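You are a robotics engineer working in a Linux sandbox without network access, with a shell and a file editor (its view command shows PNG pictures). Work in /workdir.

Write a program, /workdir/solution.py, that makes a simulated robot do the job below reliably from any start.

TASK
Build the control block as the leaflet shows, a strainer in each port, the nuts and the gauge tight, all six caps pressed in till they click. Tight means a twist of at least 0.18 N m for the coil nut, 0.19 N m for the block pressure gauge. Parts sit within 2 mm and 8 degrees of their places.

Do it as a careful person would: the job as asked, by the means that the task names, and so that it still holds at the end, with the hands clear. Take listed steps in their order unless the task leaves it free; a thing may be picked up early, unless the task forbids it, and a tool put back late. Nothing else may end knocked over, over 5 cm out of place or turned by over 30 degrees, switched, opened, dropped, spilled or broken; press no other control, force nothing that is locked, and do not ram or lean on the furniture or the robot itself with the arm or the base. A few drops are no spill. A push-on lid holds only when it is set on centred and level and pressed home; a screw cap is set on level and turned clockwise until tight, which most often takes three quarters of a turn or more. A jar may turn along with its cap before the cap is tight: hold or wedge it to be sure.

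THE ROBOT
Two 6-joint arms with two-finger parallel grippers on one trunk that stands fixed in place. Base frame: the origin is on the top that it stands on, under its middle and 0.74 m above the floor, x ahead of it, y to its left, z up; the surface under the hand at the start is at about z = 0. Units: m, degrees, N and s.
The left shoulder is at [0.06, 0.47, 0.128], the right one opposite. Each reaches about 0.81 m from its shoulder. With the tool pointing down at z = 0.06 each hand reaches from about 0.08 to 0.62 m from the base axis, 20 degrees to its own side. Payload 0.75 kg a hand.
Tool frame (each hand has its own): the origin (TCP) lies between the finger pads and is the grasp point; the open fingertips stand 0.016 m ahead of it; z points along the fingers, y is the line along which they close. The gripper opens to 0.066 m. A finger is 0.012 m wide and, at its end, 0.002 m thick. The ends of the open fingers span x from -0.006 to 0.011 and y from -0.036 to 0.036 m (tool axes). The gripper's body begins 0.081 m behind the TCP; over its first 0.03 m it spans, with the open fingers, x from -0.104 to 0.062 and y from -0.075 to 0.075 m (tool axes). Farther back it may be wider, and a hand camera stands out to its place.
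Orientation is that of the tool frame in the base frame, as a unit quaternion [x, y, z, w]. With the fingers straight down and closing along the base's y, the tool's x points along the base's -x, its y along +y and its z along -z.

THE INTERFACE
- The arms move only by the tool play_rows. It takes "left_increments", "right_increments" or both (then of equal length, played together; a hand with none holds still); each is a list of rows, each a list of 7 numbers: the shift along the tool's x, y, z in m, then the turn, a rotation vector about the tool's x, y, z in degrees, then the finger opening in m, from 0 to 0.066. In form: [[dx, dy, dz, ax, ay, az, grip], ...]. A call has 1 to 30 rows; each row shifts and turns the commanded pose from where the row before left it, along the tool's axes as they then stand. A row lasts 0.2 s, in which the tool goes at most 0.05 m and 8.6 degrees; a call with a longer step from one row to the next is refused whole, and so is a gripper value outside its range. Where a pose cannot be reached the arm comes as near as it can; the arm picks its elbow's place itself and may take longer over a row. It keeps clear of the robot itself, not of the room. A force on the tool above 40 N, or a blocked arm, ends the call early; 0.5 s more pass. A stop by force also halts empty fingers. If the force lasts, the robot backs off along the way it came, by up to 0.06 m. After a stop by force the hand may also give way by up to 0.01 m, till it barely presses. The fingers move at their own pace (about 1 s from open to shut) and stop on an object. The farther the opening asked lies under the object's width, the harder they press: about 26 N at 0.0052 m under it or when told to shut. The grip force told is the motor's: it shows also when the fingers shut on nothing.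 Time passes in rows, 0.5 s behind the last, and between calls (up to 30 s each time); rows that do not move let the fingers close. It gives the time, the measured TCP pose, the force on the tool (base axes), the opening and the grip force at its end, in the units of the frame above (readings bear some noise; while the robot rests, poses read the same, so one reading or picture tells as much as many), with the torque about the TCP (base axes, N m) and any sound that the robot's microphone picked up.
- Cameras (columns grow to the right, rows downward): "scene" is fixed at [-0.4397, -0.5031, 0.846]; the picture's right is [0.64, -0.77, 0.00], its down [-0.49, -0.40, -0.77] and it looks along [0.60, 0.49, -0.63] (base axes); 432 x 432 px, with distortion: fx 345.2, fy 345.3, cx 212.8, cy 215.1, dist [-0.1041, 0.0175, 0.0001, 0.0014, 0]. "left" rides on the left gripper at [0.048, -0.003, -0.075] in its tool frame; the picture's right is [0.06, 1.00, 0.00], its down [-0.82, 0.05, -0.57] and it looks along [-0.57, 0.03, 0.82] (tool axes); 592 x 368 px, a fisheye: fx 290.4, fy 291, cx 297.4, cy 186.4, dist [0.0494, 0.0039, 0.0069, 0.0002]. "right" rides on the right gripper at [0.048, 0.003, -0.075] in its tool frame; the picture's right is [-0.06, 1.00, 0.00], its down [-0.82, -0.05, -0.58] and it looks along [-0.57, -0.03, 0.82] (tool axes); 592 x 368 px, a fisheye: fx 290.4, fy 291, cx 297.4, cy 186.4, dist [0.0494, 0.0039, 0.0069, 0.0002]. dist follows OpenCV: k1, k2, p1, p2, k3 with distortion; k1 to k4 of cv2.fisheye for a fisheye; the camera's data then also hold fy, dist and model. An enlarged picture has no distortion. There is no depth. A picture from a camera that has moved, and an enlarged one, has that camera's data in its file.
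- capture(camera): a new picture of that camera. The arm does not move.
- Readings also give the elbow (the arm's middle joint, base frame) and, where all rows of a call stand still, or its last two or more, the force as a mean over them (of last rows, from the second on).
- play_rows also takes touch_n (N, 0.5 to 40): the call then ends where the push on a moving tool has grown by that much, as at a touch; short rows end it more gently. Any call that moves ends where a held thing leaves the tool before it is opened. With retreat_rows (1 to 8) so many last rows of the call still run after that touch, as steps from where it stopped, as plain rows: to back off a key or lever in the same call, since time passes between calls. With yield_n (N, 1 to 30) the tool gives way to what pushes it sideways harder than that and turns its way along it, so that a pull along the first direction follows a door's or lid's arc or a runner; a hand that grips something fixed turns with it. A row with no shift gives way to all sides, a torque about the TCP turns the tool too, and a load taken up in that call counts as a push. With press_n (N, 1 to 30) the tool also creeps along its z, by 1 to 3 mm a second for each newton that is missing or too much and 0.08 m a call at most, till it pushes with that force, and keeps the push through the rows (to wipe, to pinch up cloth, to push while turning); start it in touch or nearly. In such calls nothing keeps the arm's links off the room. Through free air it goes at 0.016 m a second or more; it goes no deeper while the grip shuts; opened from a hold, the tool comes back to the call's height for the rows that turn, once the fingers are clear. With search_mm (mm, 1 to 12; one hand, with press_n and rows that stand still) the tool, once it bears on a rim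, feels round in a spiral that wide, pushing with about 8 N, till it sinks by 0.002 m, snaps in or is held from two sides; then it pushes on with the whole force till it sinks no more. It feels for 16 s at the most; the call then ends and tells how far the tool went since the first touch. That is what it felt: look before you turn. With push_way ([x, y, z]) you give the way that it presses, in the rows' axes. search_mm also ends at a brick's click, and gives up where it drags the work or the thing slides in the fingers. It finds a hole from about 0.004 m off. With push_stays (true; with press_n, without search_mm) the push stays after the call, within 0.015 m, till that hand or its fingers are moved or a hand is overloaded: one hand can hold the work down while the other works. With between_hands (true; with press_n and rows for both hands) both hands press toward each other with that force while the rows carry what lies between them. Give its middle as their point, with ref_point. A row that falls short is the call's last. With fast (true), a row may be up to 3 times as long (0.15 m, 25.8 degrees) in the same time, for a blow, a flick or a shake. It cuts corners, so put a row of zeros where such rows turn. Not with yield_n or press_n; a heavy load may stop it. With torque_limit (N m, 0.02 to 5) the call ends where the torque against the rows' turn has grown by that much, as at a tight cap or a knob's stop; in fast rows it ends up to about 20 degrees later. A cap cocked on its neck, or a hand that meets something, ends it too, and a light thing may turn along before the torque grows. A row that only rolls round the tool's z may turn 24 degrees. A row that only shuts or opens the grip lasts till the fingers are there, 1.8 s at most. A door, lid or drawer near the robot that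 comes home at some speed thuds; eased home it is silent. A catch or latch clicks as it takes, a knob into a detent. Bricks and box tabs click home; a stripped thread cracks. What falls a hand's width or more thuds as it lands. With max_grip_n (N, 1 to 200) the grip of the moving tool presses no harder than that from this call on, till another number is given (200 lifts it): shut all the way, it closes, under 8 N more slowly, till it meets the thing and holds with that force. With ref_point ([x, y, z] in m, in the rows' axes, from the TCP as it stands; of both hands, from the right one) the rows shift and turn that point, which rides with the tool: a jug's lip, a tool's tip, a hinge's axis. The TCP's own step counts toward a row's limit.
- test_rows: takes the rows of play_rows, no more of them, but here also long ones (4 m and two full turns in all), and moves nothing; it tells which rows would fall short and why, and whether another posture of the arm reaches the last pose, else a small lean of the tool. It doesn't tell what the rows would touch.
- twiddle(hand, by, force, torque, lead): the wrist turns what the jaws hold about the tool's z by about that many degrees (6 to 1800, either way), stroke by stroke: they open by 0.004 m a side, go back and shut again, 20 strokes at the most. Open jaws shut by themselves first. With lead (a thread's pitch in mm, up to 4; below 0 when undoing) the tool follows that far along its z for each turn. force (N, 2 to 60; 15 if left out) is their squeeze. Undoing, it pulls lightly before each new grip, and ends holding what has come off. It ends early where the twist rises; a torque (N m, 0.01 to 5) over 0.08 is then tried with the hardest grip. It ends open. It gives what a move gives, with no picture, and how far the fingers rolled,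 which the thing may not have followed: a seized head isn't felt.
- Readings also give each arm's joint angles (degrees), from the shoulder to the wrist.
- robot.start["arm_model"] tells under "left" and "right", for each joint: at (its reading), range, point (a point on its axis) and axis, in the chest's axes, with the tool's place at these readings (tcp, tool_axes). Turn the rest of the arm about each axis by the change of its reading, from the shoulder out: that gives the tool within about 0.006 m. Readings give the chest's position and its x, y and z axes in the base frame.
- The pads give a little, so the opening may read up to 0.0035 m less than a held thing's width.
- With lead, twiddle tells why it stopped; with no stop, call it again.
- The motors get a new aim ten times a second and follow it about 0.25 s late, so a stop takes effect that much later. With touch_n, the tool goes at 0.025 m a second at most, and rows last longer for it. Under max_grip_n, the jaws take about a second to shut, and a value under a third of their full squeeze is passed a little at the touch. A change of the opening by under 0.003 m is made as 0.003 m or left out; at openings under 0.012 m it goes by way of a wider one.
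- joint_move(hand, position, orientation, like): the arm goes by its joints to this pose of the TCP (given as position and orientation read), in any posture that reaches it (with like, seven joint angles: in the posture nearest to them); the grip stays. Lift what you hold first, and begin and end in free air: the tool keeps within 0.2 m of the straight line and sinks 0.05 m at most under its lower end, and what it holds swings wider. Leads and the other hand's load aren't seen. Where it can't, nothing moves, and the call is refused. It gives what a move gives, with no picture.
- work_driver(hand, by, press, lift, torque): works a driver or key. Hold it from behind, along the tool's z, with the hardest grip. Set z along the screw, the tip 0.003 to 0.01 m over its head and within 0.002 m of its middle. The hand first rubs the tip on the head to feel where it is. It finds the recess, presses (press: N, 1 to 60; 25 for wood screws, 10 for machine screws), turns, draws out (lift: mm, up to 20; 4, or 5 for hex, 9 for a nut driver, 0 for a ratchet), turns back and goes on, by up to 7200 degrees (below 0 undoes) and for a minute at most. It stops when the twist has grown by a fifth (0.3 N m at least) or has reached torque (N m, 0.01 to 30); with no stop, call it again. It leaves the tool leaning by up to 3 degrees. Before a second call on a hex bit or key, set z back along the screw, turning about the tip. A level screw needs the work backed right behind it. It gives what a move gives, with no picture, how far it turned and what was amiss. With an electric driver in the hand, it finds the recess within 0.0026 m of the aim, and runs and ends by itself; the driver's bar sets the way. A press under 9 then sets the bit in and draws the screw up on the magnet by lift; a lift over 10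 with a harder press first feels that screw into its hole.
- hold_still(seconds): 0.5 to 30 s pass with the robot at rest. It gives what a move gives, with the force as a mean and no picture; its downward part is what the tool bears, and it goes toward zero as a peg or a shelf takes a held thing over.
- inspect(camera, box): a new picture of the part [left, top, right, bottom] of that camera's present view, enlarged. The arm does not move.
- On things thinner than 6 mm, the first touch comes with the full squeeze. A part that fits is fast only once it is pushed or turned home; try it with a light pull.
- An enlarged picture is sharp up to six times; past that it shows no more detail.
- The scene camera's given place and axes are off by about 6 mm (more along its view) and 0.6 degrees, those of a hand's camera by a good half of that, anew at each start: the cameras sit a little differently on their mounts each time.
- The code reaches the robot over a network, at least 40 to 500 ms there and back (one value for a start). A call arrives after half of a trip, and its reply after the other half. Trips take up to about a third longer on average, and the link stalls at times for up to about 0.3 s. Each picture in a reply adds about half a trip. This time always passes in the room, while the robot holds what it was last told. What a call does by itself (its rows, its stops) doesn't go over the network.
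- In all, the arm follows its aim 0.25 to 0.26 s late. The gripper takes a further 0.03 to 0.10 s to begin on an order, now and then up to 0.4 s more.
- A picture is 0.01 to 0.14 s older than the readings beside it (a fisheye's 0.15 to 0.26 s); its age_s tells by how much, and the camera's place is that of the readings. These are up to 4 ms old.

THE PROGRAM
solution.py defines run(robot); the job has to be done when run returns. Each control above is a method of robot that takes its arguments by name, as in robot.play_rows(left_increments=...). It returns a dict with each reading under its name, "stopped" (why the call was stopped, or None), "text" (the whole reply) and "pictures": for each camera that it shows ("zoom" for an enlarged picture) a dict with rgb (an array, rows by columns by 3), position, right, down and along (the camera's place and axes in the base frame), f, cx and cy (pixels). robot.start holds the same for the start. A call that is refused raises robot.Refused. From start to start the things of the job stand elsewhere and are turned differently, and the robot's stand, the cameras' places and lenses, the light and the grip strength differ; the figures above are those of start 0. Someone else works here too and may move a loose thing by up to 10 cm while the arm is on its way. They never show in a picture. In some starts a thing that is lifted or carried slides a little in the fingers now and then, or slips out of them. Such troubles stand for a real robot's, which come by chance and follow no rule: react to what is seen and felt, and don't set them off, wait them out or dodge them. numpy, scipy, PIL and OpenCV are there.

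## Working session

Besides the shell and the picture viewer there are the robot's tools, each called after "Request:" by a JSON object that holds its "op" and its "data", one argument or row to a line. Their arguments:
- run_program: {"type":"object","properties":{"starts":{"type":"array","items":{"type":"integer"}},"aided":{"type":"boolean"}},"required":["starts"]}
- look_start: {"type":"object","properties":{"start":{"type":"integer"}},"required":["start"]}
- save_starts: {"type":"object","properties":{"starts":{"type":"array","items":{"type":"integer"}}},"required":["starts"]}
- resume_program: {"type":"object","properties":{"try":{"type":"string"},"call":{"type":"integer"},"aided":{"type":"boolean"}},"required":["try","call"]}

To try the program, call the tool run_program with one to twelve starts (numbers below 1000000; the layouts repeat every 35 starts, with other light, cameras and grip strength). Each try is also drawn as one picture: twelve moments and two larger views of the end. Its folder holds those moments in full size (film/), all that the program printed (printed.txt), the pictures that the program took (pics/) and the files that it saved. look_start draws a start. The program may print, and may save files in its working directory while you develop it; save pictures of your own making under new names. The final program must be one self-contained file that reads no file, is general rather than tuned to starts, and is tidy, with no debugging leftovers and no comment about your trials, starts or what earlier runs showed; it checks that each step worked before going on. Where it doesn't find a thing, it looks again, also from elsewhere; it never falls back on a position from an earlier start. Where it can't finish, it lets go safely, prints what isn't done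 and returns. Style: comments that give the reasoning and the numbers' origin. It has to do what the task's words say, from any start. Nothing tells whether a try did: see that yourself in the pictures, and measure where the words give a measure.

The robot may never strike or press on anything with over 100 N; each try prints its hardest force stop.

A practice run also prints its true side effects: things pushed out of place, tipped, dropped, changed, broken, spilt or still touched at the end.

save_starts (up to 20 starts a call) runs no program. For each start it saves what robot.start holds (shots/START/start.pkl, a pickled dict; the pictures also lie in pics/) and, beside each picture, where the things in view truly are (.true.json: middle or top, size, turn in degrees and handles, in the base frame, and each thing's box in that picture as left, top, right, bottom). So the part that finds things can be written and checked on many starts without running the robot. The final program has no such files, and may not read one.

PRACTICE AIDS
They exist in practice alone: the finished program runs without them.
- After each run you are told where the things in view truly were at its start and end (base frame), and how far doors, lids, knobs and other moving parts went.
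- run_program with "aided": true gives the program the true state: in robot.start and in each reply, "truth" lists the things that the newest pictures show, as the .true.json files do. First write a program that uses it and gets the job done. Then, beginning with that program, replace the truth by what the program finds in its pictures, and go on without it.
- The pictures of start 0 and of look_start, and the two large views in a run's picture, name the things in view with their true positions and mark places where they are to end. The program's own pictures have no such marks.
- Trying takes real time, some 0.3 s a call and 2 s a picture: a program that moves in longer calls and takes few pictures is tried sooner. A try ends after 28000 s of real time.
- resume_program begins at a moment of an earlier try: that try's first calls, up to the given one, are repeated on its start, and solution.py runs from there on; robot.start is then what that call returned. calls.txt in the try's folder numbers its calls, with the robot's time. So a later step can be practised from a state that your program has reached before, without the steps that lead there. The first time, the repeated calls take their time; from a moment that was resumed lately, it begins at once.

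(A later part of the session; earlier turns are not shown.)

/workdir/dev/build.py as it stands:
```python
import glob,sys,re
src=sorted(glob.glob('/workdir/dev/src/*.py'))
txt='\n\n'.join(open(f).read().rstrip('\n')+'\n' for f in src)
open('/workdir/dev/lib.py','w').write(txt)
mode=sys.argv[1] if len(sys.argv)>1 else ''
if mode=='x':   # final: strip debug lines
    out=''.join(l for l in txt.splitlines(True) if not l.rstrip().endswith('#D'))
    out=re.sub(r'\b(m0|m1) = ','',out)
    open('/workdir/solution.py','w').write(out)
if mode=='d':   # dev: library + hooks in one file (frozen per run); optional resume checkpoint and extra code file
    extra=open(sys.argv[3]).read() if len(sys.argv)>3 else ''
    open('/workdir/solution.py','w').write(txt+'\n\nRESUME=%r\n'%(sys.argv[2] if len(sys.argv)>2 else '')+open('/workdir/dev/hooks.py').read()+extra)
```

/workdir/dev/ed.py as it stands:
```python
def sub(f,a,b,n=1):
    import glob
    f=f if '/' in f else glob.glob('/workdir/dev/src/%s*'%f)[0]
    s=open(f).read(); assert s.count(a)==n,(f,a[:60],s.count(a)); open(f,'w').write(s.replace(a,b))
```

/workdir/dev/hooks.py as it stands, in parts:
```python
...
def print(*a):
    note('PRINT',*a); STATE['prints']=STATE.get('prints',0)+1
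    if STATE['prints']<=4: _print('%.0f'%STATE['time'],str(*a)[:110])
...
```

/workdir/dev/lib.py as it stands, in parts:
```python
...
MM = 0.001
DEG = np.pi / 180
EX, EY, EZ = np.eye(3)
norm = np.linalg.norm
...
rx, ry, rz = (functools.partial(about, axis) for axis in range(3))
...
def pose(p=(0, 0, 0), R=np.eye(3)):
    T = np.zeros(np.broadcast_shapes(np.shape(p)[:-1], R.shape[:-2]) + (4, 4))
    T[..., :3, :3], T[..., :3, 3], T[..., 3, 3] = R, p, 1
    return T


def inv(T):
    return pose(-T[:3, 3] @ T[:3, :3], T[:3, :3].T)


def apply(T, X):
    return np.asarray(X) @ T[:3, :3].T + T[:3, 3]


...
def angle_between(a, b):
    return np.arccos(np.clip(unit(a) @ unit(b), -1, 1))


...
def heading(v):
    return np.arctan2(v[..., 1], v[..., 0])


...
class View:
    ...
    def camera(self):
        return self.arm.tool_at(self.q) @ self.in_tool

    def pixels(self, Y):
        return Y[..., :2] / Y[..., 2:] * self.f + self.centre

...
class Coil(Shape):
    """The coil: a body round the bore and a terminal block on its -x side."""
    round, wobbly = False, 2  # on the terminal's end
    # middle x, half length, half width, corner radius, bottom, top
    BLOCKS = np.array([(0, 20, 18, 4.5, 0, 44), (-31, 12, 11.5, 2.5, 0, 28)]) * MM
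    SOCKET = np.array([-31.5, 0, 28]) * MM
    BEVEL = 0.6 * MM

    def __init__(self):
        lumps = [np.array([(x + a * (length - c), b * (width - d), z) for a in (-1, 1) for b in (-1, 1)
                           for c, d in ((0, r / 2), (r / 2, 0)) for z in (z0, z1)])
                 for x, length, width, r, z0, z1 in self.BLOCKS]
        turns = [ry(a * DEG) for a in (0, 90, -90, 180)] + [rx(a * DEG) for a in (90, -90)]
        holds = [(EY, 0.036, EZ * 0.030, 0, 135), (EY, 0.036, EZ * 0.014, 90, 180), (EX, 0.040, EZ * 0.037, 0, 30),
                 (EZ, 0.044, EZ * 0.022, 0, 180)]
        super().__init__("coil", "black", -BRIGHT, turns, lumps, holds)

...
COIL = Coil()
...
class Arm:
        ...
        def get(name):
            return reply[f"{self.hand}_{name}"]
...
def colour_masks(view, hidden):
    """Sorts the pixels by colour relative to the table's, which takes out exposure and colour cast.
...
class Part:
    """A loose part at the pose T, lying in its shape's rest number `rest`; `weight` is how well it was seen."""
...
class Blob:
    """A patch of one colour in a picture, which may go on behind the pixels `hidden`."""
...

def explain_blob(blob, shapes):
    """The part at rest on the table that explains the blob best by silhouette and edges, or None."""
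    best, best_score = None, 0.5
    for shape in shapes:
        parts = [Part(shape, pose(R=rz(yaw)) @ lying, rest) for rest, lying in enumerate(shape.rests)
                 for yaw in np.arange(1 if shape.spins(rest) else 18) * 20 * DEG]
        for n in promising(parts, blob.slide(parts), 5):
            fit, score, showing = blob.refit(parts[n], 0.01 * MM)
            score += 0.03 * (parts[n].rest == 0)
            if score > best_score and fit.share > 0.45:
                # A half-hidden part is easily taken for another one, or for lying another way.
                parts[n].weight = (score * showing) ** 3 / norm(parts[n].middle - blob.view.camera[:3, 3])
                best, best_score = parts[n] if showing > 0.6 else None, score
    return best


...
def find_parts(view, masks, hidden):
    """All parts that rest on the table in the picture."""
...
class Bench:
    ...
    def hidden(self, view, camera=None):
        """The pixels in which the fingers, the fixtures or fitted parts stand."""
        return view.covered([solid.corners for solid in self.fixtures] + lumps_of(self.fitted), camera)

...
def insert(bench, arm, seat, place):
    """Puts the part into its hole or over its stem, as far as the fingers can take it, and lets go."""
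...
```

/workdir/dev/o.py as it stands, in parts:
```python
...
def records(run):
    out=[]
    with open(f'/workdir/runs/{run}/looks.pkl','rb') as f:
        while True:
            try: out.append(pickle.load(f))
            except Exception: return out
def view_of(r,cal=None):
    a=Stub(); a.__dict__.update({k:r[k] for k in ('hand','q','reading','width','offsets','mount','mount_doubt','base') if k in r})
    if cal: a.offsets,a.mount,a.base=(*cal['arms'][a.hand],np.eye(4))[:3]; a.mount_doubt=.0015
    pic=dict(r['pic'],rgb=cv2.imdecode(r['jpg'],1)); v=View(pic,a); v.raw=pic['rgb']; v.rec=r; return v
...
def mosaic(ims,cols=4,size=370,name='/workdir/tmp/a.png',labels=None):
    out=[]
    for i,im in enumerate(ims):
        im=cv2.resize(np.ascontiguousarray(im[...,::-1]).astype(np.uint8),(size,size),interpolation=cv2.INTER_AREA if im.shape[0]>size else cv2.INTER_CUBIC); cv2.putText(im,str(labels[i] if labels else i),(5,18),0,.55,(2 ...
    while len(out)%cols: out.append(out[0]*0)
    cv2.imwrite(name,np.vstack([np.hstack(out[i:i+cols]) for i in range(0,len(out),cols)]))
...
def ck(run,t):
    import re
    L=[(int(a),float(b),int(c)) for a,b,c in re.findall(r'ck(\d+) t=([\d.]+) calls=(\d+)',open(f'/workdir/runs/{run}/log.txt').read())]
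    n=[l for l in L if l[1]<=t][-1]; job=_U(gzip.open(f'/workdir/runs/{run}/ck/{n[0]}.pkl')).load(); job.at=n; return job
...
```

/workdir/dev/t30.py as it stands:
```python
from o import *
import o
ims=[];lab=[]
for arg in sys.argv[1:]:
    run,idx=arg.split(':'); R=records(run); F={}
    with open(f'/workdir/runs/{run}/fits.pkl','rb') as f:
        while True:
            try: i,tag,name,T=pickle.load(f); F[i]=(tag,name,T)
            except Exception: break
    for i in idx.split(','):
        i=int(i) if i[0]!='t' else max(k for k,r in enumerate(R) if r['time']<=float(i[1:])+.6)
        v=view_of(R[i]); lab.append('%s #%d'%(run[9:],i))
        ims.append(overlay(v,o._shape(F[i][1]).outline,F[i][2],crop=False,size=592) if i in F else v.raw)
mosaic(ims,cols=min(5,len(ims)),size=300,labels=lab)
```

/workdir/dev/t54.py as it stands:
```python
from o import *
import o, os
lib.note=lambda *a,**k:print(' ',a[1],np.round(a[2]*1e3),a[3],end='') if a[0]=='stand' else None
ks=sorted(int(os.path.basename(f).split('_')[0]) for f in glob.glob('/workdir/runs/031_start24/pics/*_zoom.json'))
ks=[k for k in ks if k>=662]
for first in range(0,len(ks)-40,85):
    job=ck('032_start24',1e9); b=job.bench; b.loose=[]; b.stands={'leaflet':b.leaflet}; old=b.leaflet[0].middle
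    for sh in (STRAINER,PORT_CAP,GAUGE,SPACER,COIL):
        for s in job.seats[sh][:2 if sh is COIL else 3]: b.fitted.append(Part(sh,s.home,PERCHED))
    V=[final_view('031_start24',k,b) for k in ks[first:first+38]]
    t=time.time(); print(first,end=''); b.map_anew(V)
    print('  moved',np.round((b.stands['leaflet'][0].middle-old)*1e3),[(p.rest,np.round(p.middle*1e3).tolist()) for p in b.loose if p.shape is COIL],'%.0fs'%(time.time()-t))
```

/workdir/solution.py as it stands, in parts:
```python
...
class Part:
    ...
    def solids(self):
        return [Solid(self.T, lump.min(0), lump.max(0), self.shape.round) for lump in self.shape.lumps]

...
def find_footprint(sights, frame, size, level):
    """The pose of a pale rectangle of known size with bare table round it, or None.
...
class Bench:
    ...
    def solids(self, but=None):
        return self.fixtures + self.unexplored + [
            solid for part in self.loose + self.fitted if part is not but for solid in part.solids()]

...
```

Request:
{"op": "run_program", "data": {
  "starts": [20,22,23],
  "aided": true
}}

```text
start 20: the program ran to its end; ended at 1722 s after 971 calls; force stops 0; side effects: none; picture: runs/034_start20/film.png
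truly, at the start (base frame, m): coil spacer middle [0.082, 0.22, 0.005], turned 160.0 degrees; valve coil middle [0.413, -0.031, 0.022], turned 22.0 degrees; port strainer middle [0.433, -0.148, 0.011], turned 123.0 degrees; coil spacer middle [0.281, 0.164, 0.005], turned 56.0 degrees; valve coil middle [0.216, 0.151, 0.022], turned -152.0 degrees; port strainer middle [0.219, -0.113, 0.011], turned -2.0 degrees; coil spacer middle [0.405, 0.098, 0.005], turned -6.0 degrees; valve coil middle [0.175, 0.261, 0.022], turned -3.0 degrees; port strainer middle [0.144, -0.36, 0.011], turned 70.0 degrees; coil nut middle [0.205, 0.002, 0.007], turned -92.0 degrees; terminal cap middle [0.137, -0.137, 0.01], turned 164.0 degrees; block port cap middle [0.143, -0.285, 0.012], turned -167.0 degrees; coil nut middle [0.221, -0.042, 0.007], turned 179.0 degrees; terminal cap middle [0.479, -0.41, 0.01], turned 139.0 degrees; block port cap middle [0.289, -0.434, 0.012], turned 41.0 degrees; coil nut middle [0.195, 0.369, 0.007], turned -97.0 degrees
truly, at the end (base frame, m): coil spacer middle [0.345, 0.065, 0.07], turned 80.0 degrees; valve coil middle [0.333, -0.065, 0.096], turned -90.0 degrees; coil spacer middle [0.345, 0.0, 0.07], turned 175.0 degrees; valve coil middle [0.333, 0.065, 0.096], turned -90.0 degrees; port strainer middle [0.284, 0.033, 0.036], turned -76.0 degrees; coil spacer middle [0.345, -0.065, 0.07], turned 143.0 degrees; valve coil middle [0.333, 0.0, 0.096], turned -90.0 degrees; port strainer middle [0.284, -0.032, 0.036], turned -105.0 degrees; coil nut middle [0.345, -0.065, 0.125], turned -34.0 degrees; terminal cap middle [0.313, 0.065, 0.106], turned -9.0 degrees; block port cap middle [0.284, 0.032, 0.061], turned -47.0 degrees; coil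 nut middle [0.345, 0.065, 0.125], turned 20.0 degrees; terminal cap middle [0.313, 0.0, 0.106], turned -119.0 degrees; block port cap middle [0.284, -0.033, 0.061], turned -169.0 degrees; coil nut middle [0.345, 0.0, 0.125], turned 115.0 degrees; terminal cap middle [0.313, -0.065, 0.106], turned -25.0 degrees
done [3, 3, 1, 3, 3, 3, 3] setbacks 0 sim 1722 real 1869 cpu 70

start 22: the program ran to its end; ended at 2121 s after 1035 calls; force stops 0; side effects: none; picture: runs/034_start22/film.png
truly, at the start (base frame, m): coil spacer middle [0.489, 0.34, 0.005], turned 4.0 degrees; valve coil middle [0.227, 0.456, 0.022], turned -74.0 degrees; port strainer middle [0.445, 0.043, 0.011], turned 159.0 degrees; coil spacer middle [0.24, 0.248, 0.005], turned -26.0 degrees; valve coil middle [0.334, 0.264, 0.022], turned 71.0 degrees; port strainer middle [0.245, -0.062, 0.011], turned -39.0 degrees; coil spacer middle [0.099, 0.151, 0.005], turned -9.0 degrees; valve coil middle [0.205, 0.357, 0.022], turned -72.0 degrees; port strainer middle [0.259, -0.196, 0.011], turned 171.0 degrees; coil nut middle [0.429, 0.396, 0.007], turned -118.0 degrees; terminal cap middle [0.447, -0.238, 0.01], turned -160.0 degrees; block port cap middle [0.166, 0.06, 0.012], turned 130.0 degrees; coil nut middle [0.406, 0.483, 0.007], turned -88.0 degrees; terminal cap middle [0.213, -0.151, 0.01], turned 7.0 degrees; block port cap middle [0.409, -0.055, 0.012], turned -80.0 degrees; coil nut middle [0.208, 0.109, 0.007], turned -83.0 degrees
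truly, at the end (base frame, m): coil spacer middle [0.345, 0.165, 0.07], turned -6.0 degrees; valve coil middle [0.334, 0.165, 0.096], turned -90.0 degrees; port strainer middle [0.284, 0.132, 0.036], turned -169.0 degrees; coil spacer middle [0.345, 0.035, 0.07], turned -165.0 degrees; valve coil middle [0.334, 0.036, 0.096], turned -90.0 degrees; port strainer middle [0.284, 0.067, 0.036], turned -73.0 degrees; valve coil middle [0.334, 0.1, 0.096], turned -91.0 degrees; coil nut middle [0.345, 0.165, 0.125], turned -61.0 degrees; terminal cap middle [0.314, 0.165, 0.106], turned -1.0 degrees; block port cap middle [0.284, 0.133, 0.061], turned -160.0 degrees; coil nut middle [0.345, 0.035, 0.125], turned -8.0 degrees; terminal cap middle [0.314, 0.1, 0.106], turned 1.0 degrees; block port cap middle [0.284, 0.068, 0.061], turned 141.0 degrees; coil nut middle [0.345, 0.1, 0.125], turned 50.0 degrees; terminal cap middle [0.314, 0.036, 0.106], turned 3.0 degrees; block port cap middle [0.284, 0.003, 0.061], turned -83.0 degrees
563 gauge: the gauge is not as it was seen before
571 gauge: the gauge is not as it was seen before
done [3, 3, 1, 3, 3, 3, 3] setbacks 2 sim 2121 real 2197 cpu 90

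start 23: the program ran to its end; ended at 1953 s after 1061 calls; force stops 0; side effects: none; picture: runs/034_start23/film.png
truly, at the start (base frame, m): coil spacer middle [0.435, 0.111, 0.005], turned 103.0 degrees; valve coil middle [0.107, -0.008, 0.022], turned 29.0 degrees; port strainer middle [0.403, -0.066, 0.011], turned 126.0 degrees; coil spacer middle [0.221, 0.153, 0.005], turned -50.0 degrees; valve coil middle [0.288, 0.173, 0.022], turned -174.0 degrees; port strainer middle [0.17, -0.132, 0.011], turned 78.0 degrees; coil spacer middle [0.168, 0.306, 0.005], turned 147.0 degrees; valve coil middle [0.295, 0.305, 0.022], turned -122.0 degrees; port strainer middle [0.345, -0.461, 0.011], turned -2.0 degrees; coil nut middle [0.182, 0.03, 0.007], turned -61.0 degrees; terminal cap middle [0.43, -0.3, 0.01], turned 51.0 degrees; block port cap middle [0.052, -0.225, 0.012], turned 14.0 degrees; coil nut middle [0.369, 0.366, 0.007], turned 49.0 degrees; terminal cap middle [0.242, -0.043, 0.01], turned 65.0 degrees; block port cap middle [0.216, -0.361, 0.012], turned 5.0 degrees; coil nut middle [0.224, 0.261, 0.007], turned 68.0 degrees
truly, at the end (base frame, m): coil spacer middle [0.345, 0.065, 0.07], turned -147.0 degrees; valve coil middle [0.334, -0.065, 0.096], turned -90.0 degrees; port strainer middle [0.284, -0.098, 0.036], turned -109.0 degrees; coil spacer middle [0.346, -0.065, 0.07], turned -110.0 degrees; valve coil middle [0.334, 0.0, 0.096], turned -90.0 degrees; port strainer middle [0.284, 0.032, 0.036], turned 135.0 degrees; coil spacer middle [0.345, 0.0, 0.07], turned 77.0 degrees; valve coil middle [0.334, 0.065, 0.096], turned -90.0 degrees; coil nut middle [0.345, -0.065, 0.125], turned -113.0 degrees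; terminal cap middle [0.314, 0.0, 0.106], turned 169.0 degrees; block port cap middle [0.284, -0.033, 0.061], turned -96.0 degrees; coil nut middle [0.345, 0.0, 0.125], turned 47.0 degrees; terminal cap middle [0.314, -0.065, 0.106], turned -3.0 degrees; block port cap middle [0.284, -0.098, 0.061], turned 15.0 degrees; coil nut middle [0.345, 0.065, 0.125], turned 153.0 degrees; terminal cap middle [0.314, 0.065, 0.106], turned -1.0 degrees
293 strainer: the strainer is not as it was seen before
855 coil: the coil is not as it was seen before
917 coil: the coil is not as it was seen before
done [3, 3, 1, 3, 3, 3, 3] setbacks 3 sim 1953 real 2014 cpu 95
```

```bash
cd /workdir; python3 dev/build.py x; for s in 20 22 23; do echo "== $s"; grep -B2 -E "PRINT|CRASH|!!.*(force|block)" runs/034_start$s/log.txt | grep -v -E "^--|^$| ck" | cut -c1-150 | head -16; done
```

```text
== 20
== 22
 563 aim#68 1 [119.5 -250.7 16.8]
 563 perched [118.6 -250.3 9.0] 0.88 [118.7 -250.6 25.3] 0.81
 563 PRINT gauge: the gauge is not as it was seen before
 563 PICK gauge 0 right [118.7 -250.6 25.3] rest-1 lean45 w49 e17
 571 confirm#69 120/0.49 [-2.5 0.4 -2.5 0.5 2.0 -0.0] 
 571 PRINT gauge: the gauge is not as it was seen before
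== 23
 284 PICK strainer 2 right [406.7 -63.0 11.0] rest0 lean10 w14 e3
 293 PRINT strainer: the strainer is not as it was seen before
 846 PICK coil 1 left [290.4 175.0 22.0] rest0 lean10 w36 e0
 855 PRINT coil: the coil is not as it was seen before
 917 aim#96 1 [169.8 142.5 32.3]
 917 perched [169.6 142.6 32.1] 0.83 [169.8 141.8 31.6] 0.69
 917 PRINT coil: the coil is not as it was seen before
```

```bash
cd /workdir; md5sum solution.py; python3 - <<'E'
import re
L=[l.split() for l in open('/workdir/runs/031_start20/calls.txt')]
s=''.join({'play_rows':'p','joint_move':'j','inspect':'L','test_rows':'t'}[l[3]] for l in L)
print([(m.start()+1,L[m.start()][1],s[max(0,m.start()-4):m.end()+4]) for m in re.finditer('pjpL|Lpj[pL]',s)])
print(s[:130])
E
grep -v -E "REFUSED|out of reach| aim| ck|^$" runs/034_start22/log.txt | awk '$1>=520 && $1<=600' | cut -c1-120; echo; grep -v -E "REFUSED|out of reach| aim| ck|^$" runs/034_start23/log.txt | awk '$1>=885 && $1<=940' | cut -c1-120
```

```text
bcdf011c7ee181520ea90a9c91d8d10f  solution.py
[]
jjppLpLpLpLpLpLpLpLpLpLpLppLpLpLpLpLpLpLpLpLpLpLpLppLpLpLpLppLpLppLpLpLpLpLpLppLpLpLtpjpjppLppLpjjjpppLpLtpjpjppLpLpjjjjjjpppLpLtp
 520 lower [-0.1 0.4 0.8] 2 0.2°
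 523 peck [-0.4 -0.7 -2.5] [-0.5 0.1 -2.6] [-0.4 0.2 -6.7]
 525 down [-0.1 -0.2 0.7] 0.7
 528 push 10 [0.1 -0.1 -0.2] [-0.0, -0.0, 0.1, 0.1, -0.1, -0.0] [0.2, 2.6, 14.5] 
 530 push 16 [0.1 -0.2 -0.4] [-0.1, 0.0, 0.0, 0.1, 0.0, -0.0] [-0.7, -2.3, 16.6] 
 532 !! heard: snap
 532 push 22 [0.3 0.5 -1.1] [-0.0, 0.1, -0.0, 0.0, -0.2, -0.0] [0.2, 1.4, 21.3] ['heard: snap']
 539 seat#64 95/0.73 [0.3 0.5 -0.5 0.0 -0.0 0.0]
 539 FINISH port cap
 539 PICK gauge 0 right [119.4 -250.1 25.3] rest3 lean45 w49 e17
 547 confirm#65 102/0.41 [-0.6 0.3 -1.6 -0.0 0.0 -0.0] 
 547 study gauge [118.8 -249.8 23.7]
 563 perched [118.6 -250.3 9.0] 0.88 [118.7 -250.6 25.3] 0.81
 563 PRINT gauge: the gauge is not as it was seen before
 563 PICK gauge 0 right [118.7 -250.6 25.3] rest-1 lean45 w49 e17
 571 confirm#69 120/0.49 [-2.5 0.4 -2.5 0.5 2.0 -0.0] 
 571 PRINT gauge: the gauge is not as it was seen before
 576 PICK gauge 0 right [119.3 -250.3 25.3] rest3 lean40 w49 e18
 586 confirm#71 125/0.57 [-0.4 0.2 1.5 0.0 -0.0 -0.0] new

 887 lower [-0.4 1.2 -0.7] 2 0.4°
 888 rested [-2.9 -0.1 -0.7 0.1 0.4 -0.2]
 892 PICK coil 1 left [170.1 139.3 31.5] rest1 lean40 w36 e10
 901 confirm#93 81/0.37 [0.1 2.2 -1.4 0.0 0.0 -1.8] 
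 901 study coil [170.1 141.6 30.1]
 917 perched [169.6 142.6 32.1] 0.83 [169.8 141.8 31.6] 0.69
 917 PRINT coil: the coil is not as it was seen before
 917 PICK coil 1 right [169.8 141.8 31.6] rest-1 lean40 w36 e11
 940 confirm#97 184/0.83 [0.7 0.7 -0.3 -0.0 0.2 -0.4] 
```

```bash
cd /workdir/dev; python3 t30.py 034_start22:65,69,71 034_start23:93,97
```

```text
(no output)
```

View /workdir/tmp/a.png

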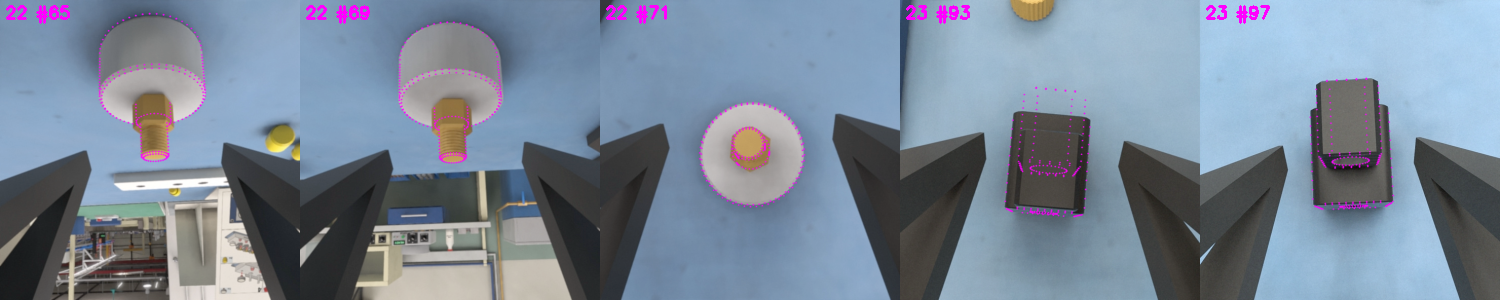

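```bash
cd /workdir/dev; python3 - <<'E'
from o import *
R=records('034_start23'); ims=[];lab=[]
for i in (91,93,94,95,96):
    v=view_of(R[i]); ims.append((255*(v.raw/255.)**.6)); lab.append('#%d %s %s'%(i,R[i]['by'][:6],R[i]['hand'][0]))
    print(i,round(R[i]['time']),np.round(v.camera[:3,3]*1e3),[(np.round(np.array(t['centre'])*1e3).tolist(),t.get('tilt')) for t in R[i]['truth'] or [] if 'valve coil' in t['name'] and abs(t['centre'][0]-.17)<.08 and abs(t['centre'][1]-.14)<.1])
mosaic(ims,cols=5,size=300,labels=lab)
E
```

```text
91 880 [165. 116. 149.] [([166.0, 136.0, 70.0], 97)]
93 901 [173. 170. 158.] [([168.0, 140.0, 32.0], 90)]
94 905 [166.  40. 225.] [([168.0, 140.0, 32.0], 90)]
95 910 [ 69. 141. 230.] [([168.0, 140.0, 32.0], 90)]
96 917 [270. 142. 226.] [([168.0, 140.0, 32.0], 90)]
```

View /workdir/tmp/a.png

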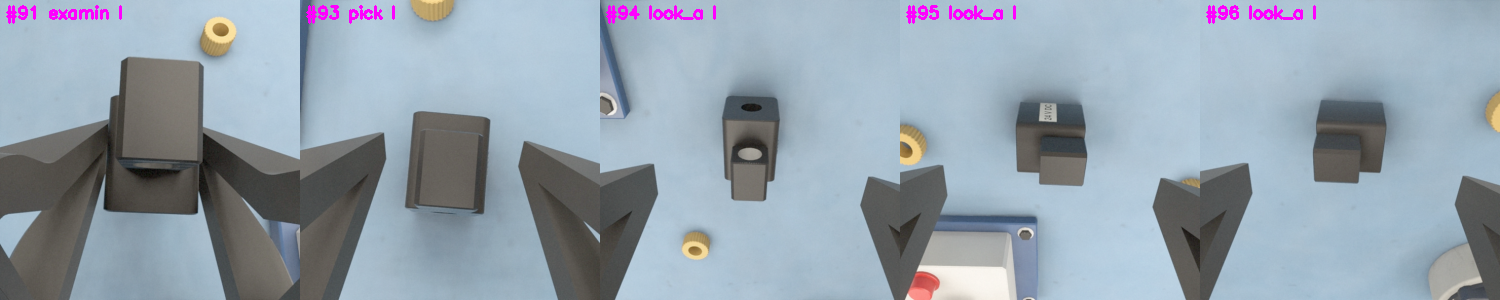

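```bash
cd /workdir; grep -v -E "REFUSED|out of reach| aim| ck|^$" runs/034_start23/log.txt | awk '$1>=845 && $1<=890' | cut -c1-120; cd dev; python3 t30.py 034_start23:86,87,88,89,90,91 >/dev/null; python3 - <<'E'
import cv2
a=cv2.imread('/workdir/tmp/a.png'); a=(255*(a/255.)**.7).astype('uint8'); cv2.imwrite('/workdir/tmp/a.png',cv2.resize(cv2.hconcat([a[:300],a[300:,:300]]),None,fx=.82,fy=.82,interpolation=cv2.INTER_AREA))
E
```

```text
 846 seat#87 148/0.76 [0.3 0.6 -0.3 -0.0 -0.0 -0.1]
 846 FINISH coil
 846 PICK coil 1 left [290.4 175.0 22.0] rest0 lean10 w36 e0
 855 PRINT coil: the coil is not as it was seen before
 855 PICK coil 1 left [290.0 176.1 22.0] rest3 lean50 w36 e20
 860 confirm#89 110/0.63 [0.2 -1.8 -0.3 -0.0 -0.0 0.8] 
 870 grasp [0.3 -0.8 0.5] 1 [0.1 0.0 0.7] 2 w35.7/36.0
 872 exam#90 84/0.49 [1.1 -1.6 -4.6 0.3 -7.5 -1.5] n3
 872 TO rest1 [170.0 118.0] lean47
 880 exam#91 86/0.47 [-2.9 0.4 1.9 -1.2 -0.1 0.1] n3
 887 lower [-0.4 1.2 -0.7] 2 0.4°
 888 rested [-2.9 -0.1 -0.7 0.1 0.4 -0.2]
```

View /workdir/tmp/a.png

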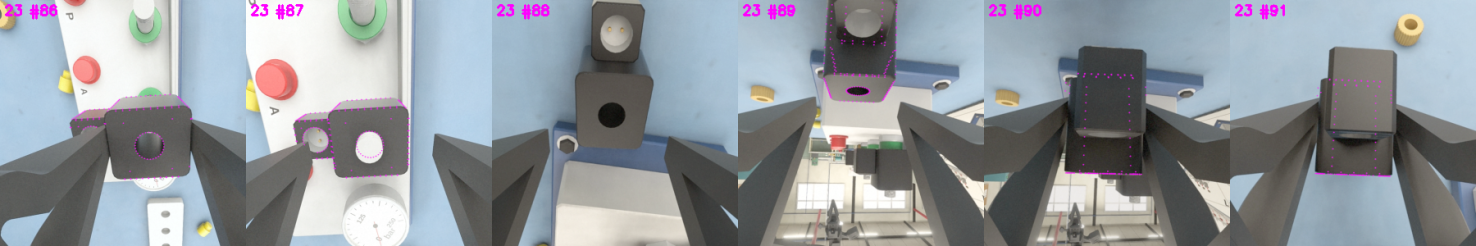

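```bash
cd /workdir; cat > dev/t55.py <<'E'
from o import *
import o
lib.note=lambda *a,**k:None
_r=Blob.refit
def refit(s,part,up):
    out=_r(s,part,up)
    if part.shape is COIL: print('   rest',part.rest,np.round(part.middle*1e3),'yaw %.0f'%(heading(part.T[:,0])/DEG),'count %d share %.2f score %.2f showing %.2f'%(out[0].count,out[0].share,out[1],out[2]))
    return out
Blob.refit=refit
_p=lib.promising
def promising(parts,ov,most):
    if parts[0].shape is COIL: print('  overlaps',[round(float(max(o for p,o in zip(parts,ov) if p.rest==r)),2) for r in range(6)])
    return _p(parts,ov,most)
lib.promising=promising
R=records('034_start23'); b=ck('034_start23',850).bench; v=view_of(R[88]); hid=b.hidden(v); ms=colour_masks(v,hid)
print([(p.rest,round(p.weight,2)) for p in b.loose if p.shape is COIL])
print([(p.rest,round(p.weight,2)) for p in find_parts(v,ms,hid) if p.shape is COIL])
E
cd dev; python3 t55.py
```

```text
[(0, np.float64(1.42))]
  overlaps [0.84, 0.71, 0.64, 0.82, 0.73, 0.76]
   rest 0 [290. 173.  22.] yaw -83 count 65 share 0.28 score 0.57 showing 0.82
   rest 3 [290. 176.  22.] yaw -84 count 96 share 0.48 score 0.60 showing 0.85
   rest 5 [293. 167.  18.] yaw -96 count 33 share 0.17 score 0.43 showing 0.80
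[(3, np.float64(0.96))]
```

```bash
cd /workdir; cp dev/lib.py dev/lib_v7b.py; python3 - <<'E'
import sys; sys.path.insert(0,'dev')
from ed import sub
sub('50','''            fit, score, showing = blob.refit(parts[n], 0.01 * MM)
            score += 0.03 * (parts[n].rest == 0)
            if score > best_score and fit.share > 0.45:
                # A half-hidden part is easily taken for another one, or for lying another way.
                parts[n].weight = (score * showing) ** 3 / norm(parts[n].middle - blob.view.camera[:3, 3])
                best, best_score = parts[n] if showing > 0.6 else None, score
    return best
''','''            for part in both_ways(parts[n]):
                fit, score, showing = blob.refit(part, 0.01 * MM)
                score += 0.03 * (part.rest == 0)
                if score > best_score and fit.share > 0.45:
                    # A half-hidden part is easily taken for another one, or for lying another way.
                    part.weight = (score * showing) ** 3 / norm(part.middle - blob.view.camera[:3, 3])
                    best, best_score = part if showing > 0.6 else None, score
    return best
''')
sub('50','''def explain_blob(blob, shapes):
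''','''def both_ways(part):
    """Yields the part and then, where it has been fitted meanwhile, a coil with its terminal at the other end."""
    yield part
    if part.shape is COIL:  # its body fits equally well both ways up
        yield Part(COIL, part.T @ COIL.flip, COIL.FLIPPED_RESTS[part.rest])


def explain_blob(blob, shapes):
''')
sub('25','''    BEVEL = 0.6 * MM
''','''    BEVEL = 0.6 * MM
    flip, FLIPPED_RESTS = pose(EZ * 0.044, rx(np.pi)), (3, 1, 2, 0, 5, 4)
''')
E
python3 dev/build.py; cd dev; python3 t55.py | tail -8; cat > t56.py <<'E'
from o import *
import o, os, collections
from multiprocessing import Pool
lib.note=lambda *a,**k:None
new=lib.both_ways
def one(run):
    out=[]; R=records(run)
    try: b=ck(run,400).bench
    except Exception: return out
    b.fitted=[]
    for i,r in enumerate(R):
        if r['by'] not in ('pick','scan','look_anew') or r['load'] or r['time']<200: continue
        tr=[t for t in r['truth'] or [] if t['name']=='valve coil' and t['centre'][2]<.034]
        if not tr: continue
        v=view_of(r); tr=[t for t in tr if (lambda Y:Y[2]>0 and (np.abs(v.pixels(Y)-296)<296).all())(apply(inv(v.camera),t['centre']))]
        if not tr: continue
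        hid=b.hidden(v); ms=colour_masks(v,hid)
        for c in ('red','yellow','green','metal'): ms[c]=ms[c]*0
        res=[]
        for f in (lambda p:[p],new):
            lib.both_ways=f; res.append([p for p in find_parts(v,ms,hid) if p.weight>.3])
        for t in tr:
            row=[]
            for F in res:
                p=[p for p in F if norm((p.middle-t['centre'])[:2])<.03]
                row.append('none' if not p else 'ok' if abs(angle_between(p[0].T[:3,2],EZ)/DEG-t.get('tilt',0))<20 and norm(p[0].middle-t['centre'])<.012 else 'WRONG')
            out.append((run,i,tuple(row)))
    return out
if __name__=='__main__':
    runs=[os.path.basename(r) for r in sorted(glob.glob('/workdir/runs/028_*')+glob.glob('/workdir/runs/029_*')+glob.glob('/workdir/runs/034_*'))]
    out=sum(Pool(2).map(one,runs,chunksize=1),[])
    print(collections.Counter(r[2] for r in out)); print([r for r in out if r[2][1]=='WRONG'][:10])
E
timeout 560 python3 t56.py | cut -c1-700
```

```text
  overlaps [0.84, 0.71, 0.64, 0.82, 0.73, 0.76]
   rest 0 [290. 173.  22.] yaw -83 count 65 share 0.28 score 0.57 showing 0.82
   rest 3 [290. 176.  22.] yaw -84 count 96 share 0.48 score 0.60 showing 0.85
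   rest 3 [290. 176.  22.] yaw -84 count 96 share 0.48 score 0.60 showing 0.85
   rest 0 [290. 176.  22.] yaw -83 count 142 share 0.66 score 0.71 showing 0.83
   rest 5 [293. 167.  18.] yaw -96 count 33 share 0.17 score 0.43 showing 0.80
   rest 4 [293. 167.  18.] yaw -97 count 25 share 0.11 score 0.30 showing 0.81
[(0, np.float64(1.65))]
Counter({('ok', 'ok'): 145, ('none', 'none'): 37, ('none', 'ok'): 1, ('WRONG', 'ok'): 1})
[]
```

```bash
cd /workdir; python3 dev/build.py x; python3 dev/lint.py solution.py v | grep -v "^unused [a-z_0-9]* in"; awk 'length>120{print FNR": "$0}' solution.py; grep -n -E "#D|note\(|record\(|checkpoint|truth|pickle" solution.py
```

```text
unused globals []
unused methods []
unused attrs set()
long lines [1459]
1459:             if T is not None and all(norm(solids(T)[0].middle - old.middle) < 0.12 for old in self.stands.get(name, [])):
```

```bash
cd /workdir; python3 - <<'E'
import sys; sys.path.insert(0,'dev')
from ed import sub
sub('60','''            T = find_footprint(sights, self.block, size, level)
            # Nothing is moved by more than 10 cm, so a farther match is some other pale thing.
            if T is not None and all(norm(solids(T)[0].middle - old.middle) < 0.12 for old in self.stands.get(name, [])):
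''','''            T, before = find_footprint(sights, self.block, size, level), self.stands.get(name, [])
            # The task has things moved by up to 10 cm, so a farther match is some other pale thing.
            if T is not None and all(norm(solids(T)[0].middle - old.middle) < 0.12 for old in before):
''')
E
python3 dev/build.py x; python3 dev/lint.py solution.py; awk 'length>120' solution.py; (cd dev; python3 t54.py | head -1); rm -rf dev/src_v8; cp -r dev/src dev/src_v8; cp solution.py tmp/solution_v8.py; md5sum solution.py
```

```text
0  leaflet [627. -23.   1.] 6  rack [ 358. -332.    1.] -0  moved [45. 14.  0.] [(4, [499.0, -137.0, 18.0])] 9s
35aaee287a4c016e086ab7c1a9686919  solution.py
```

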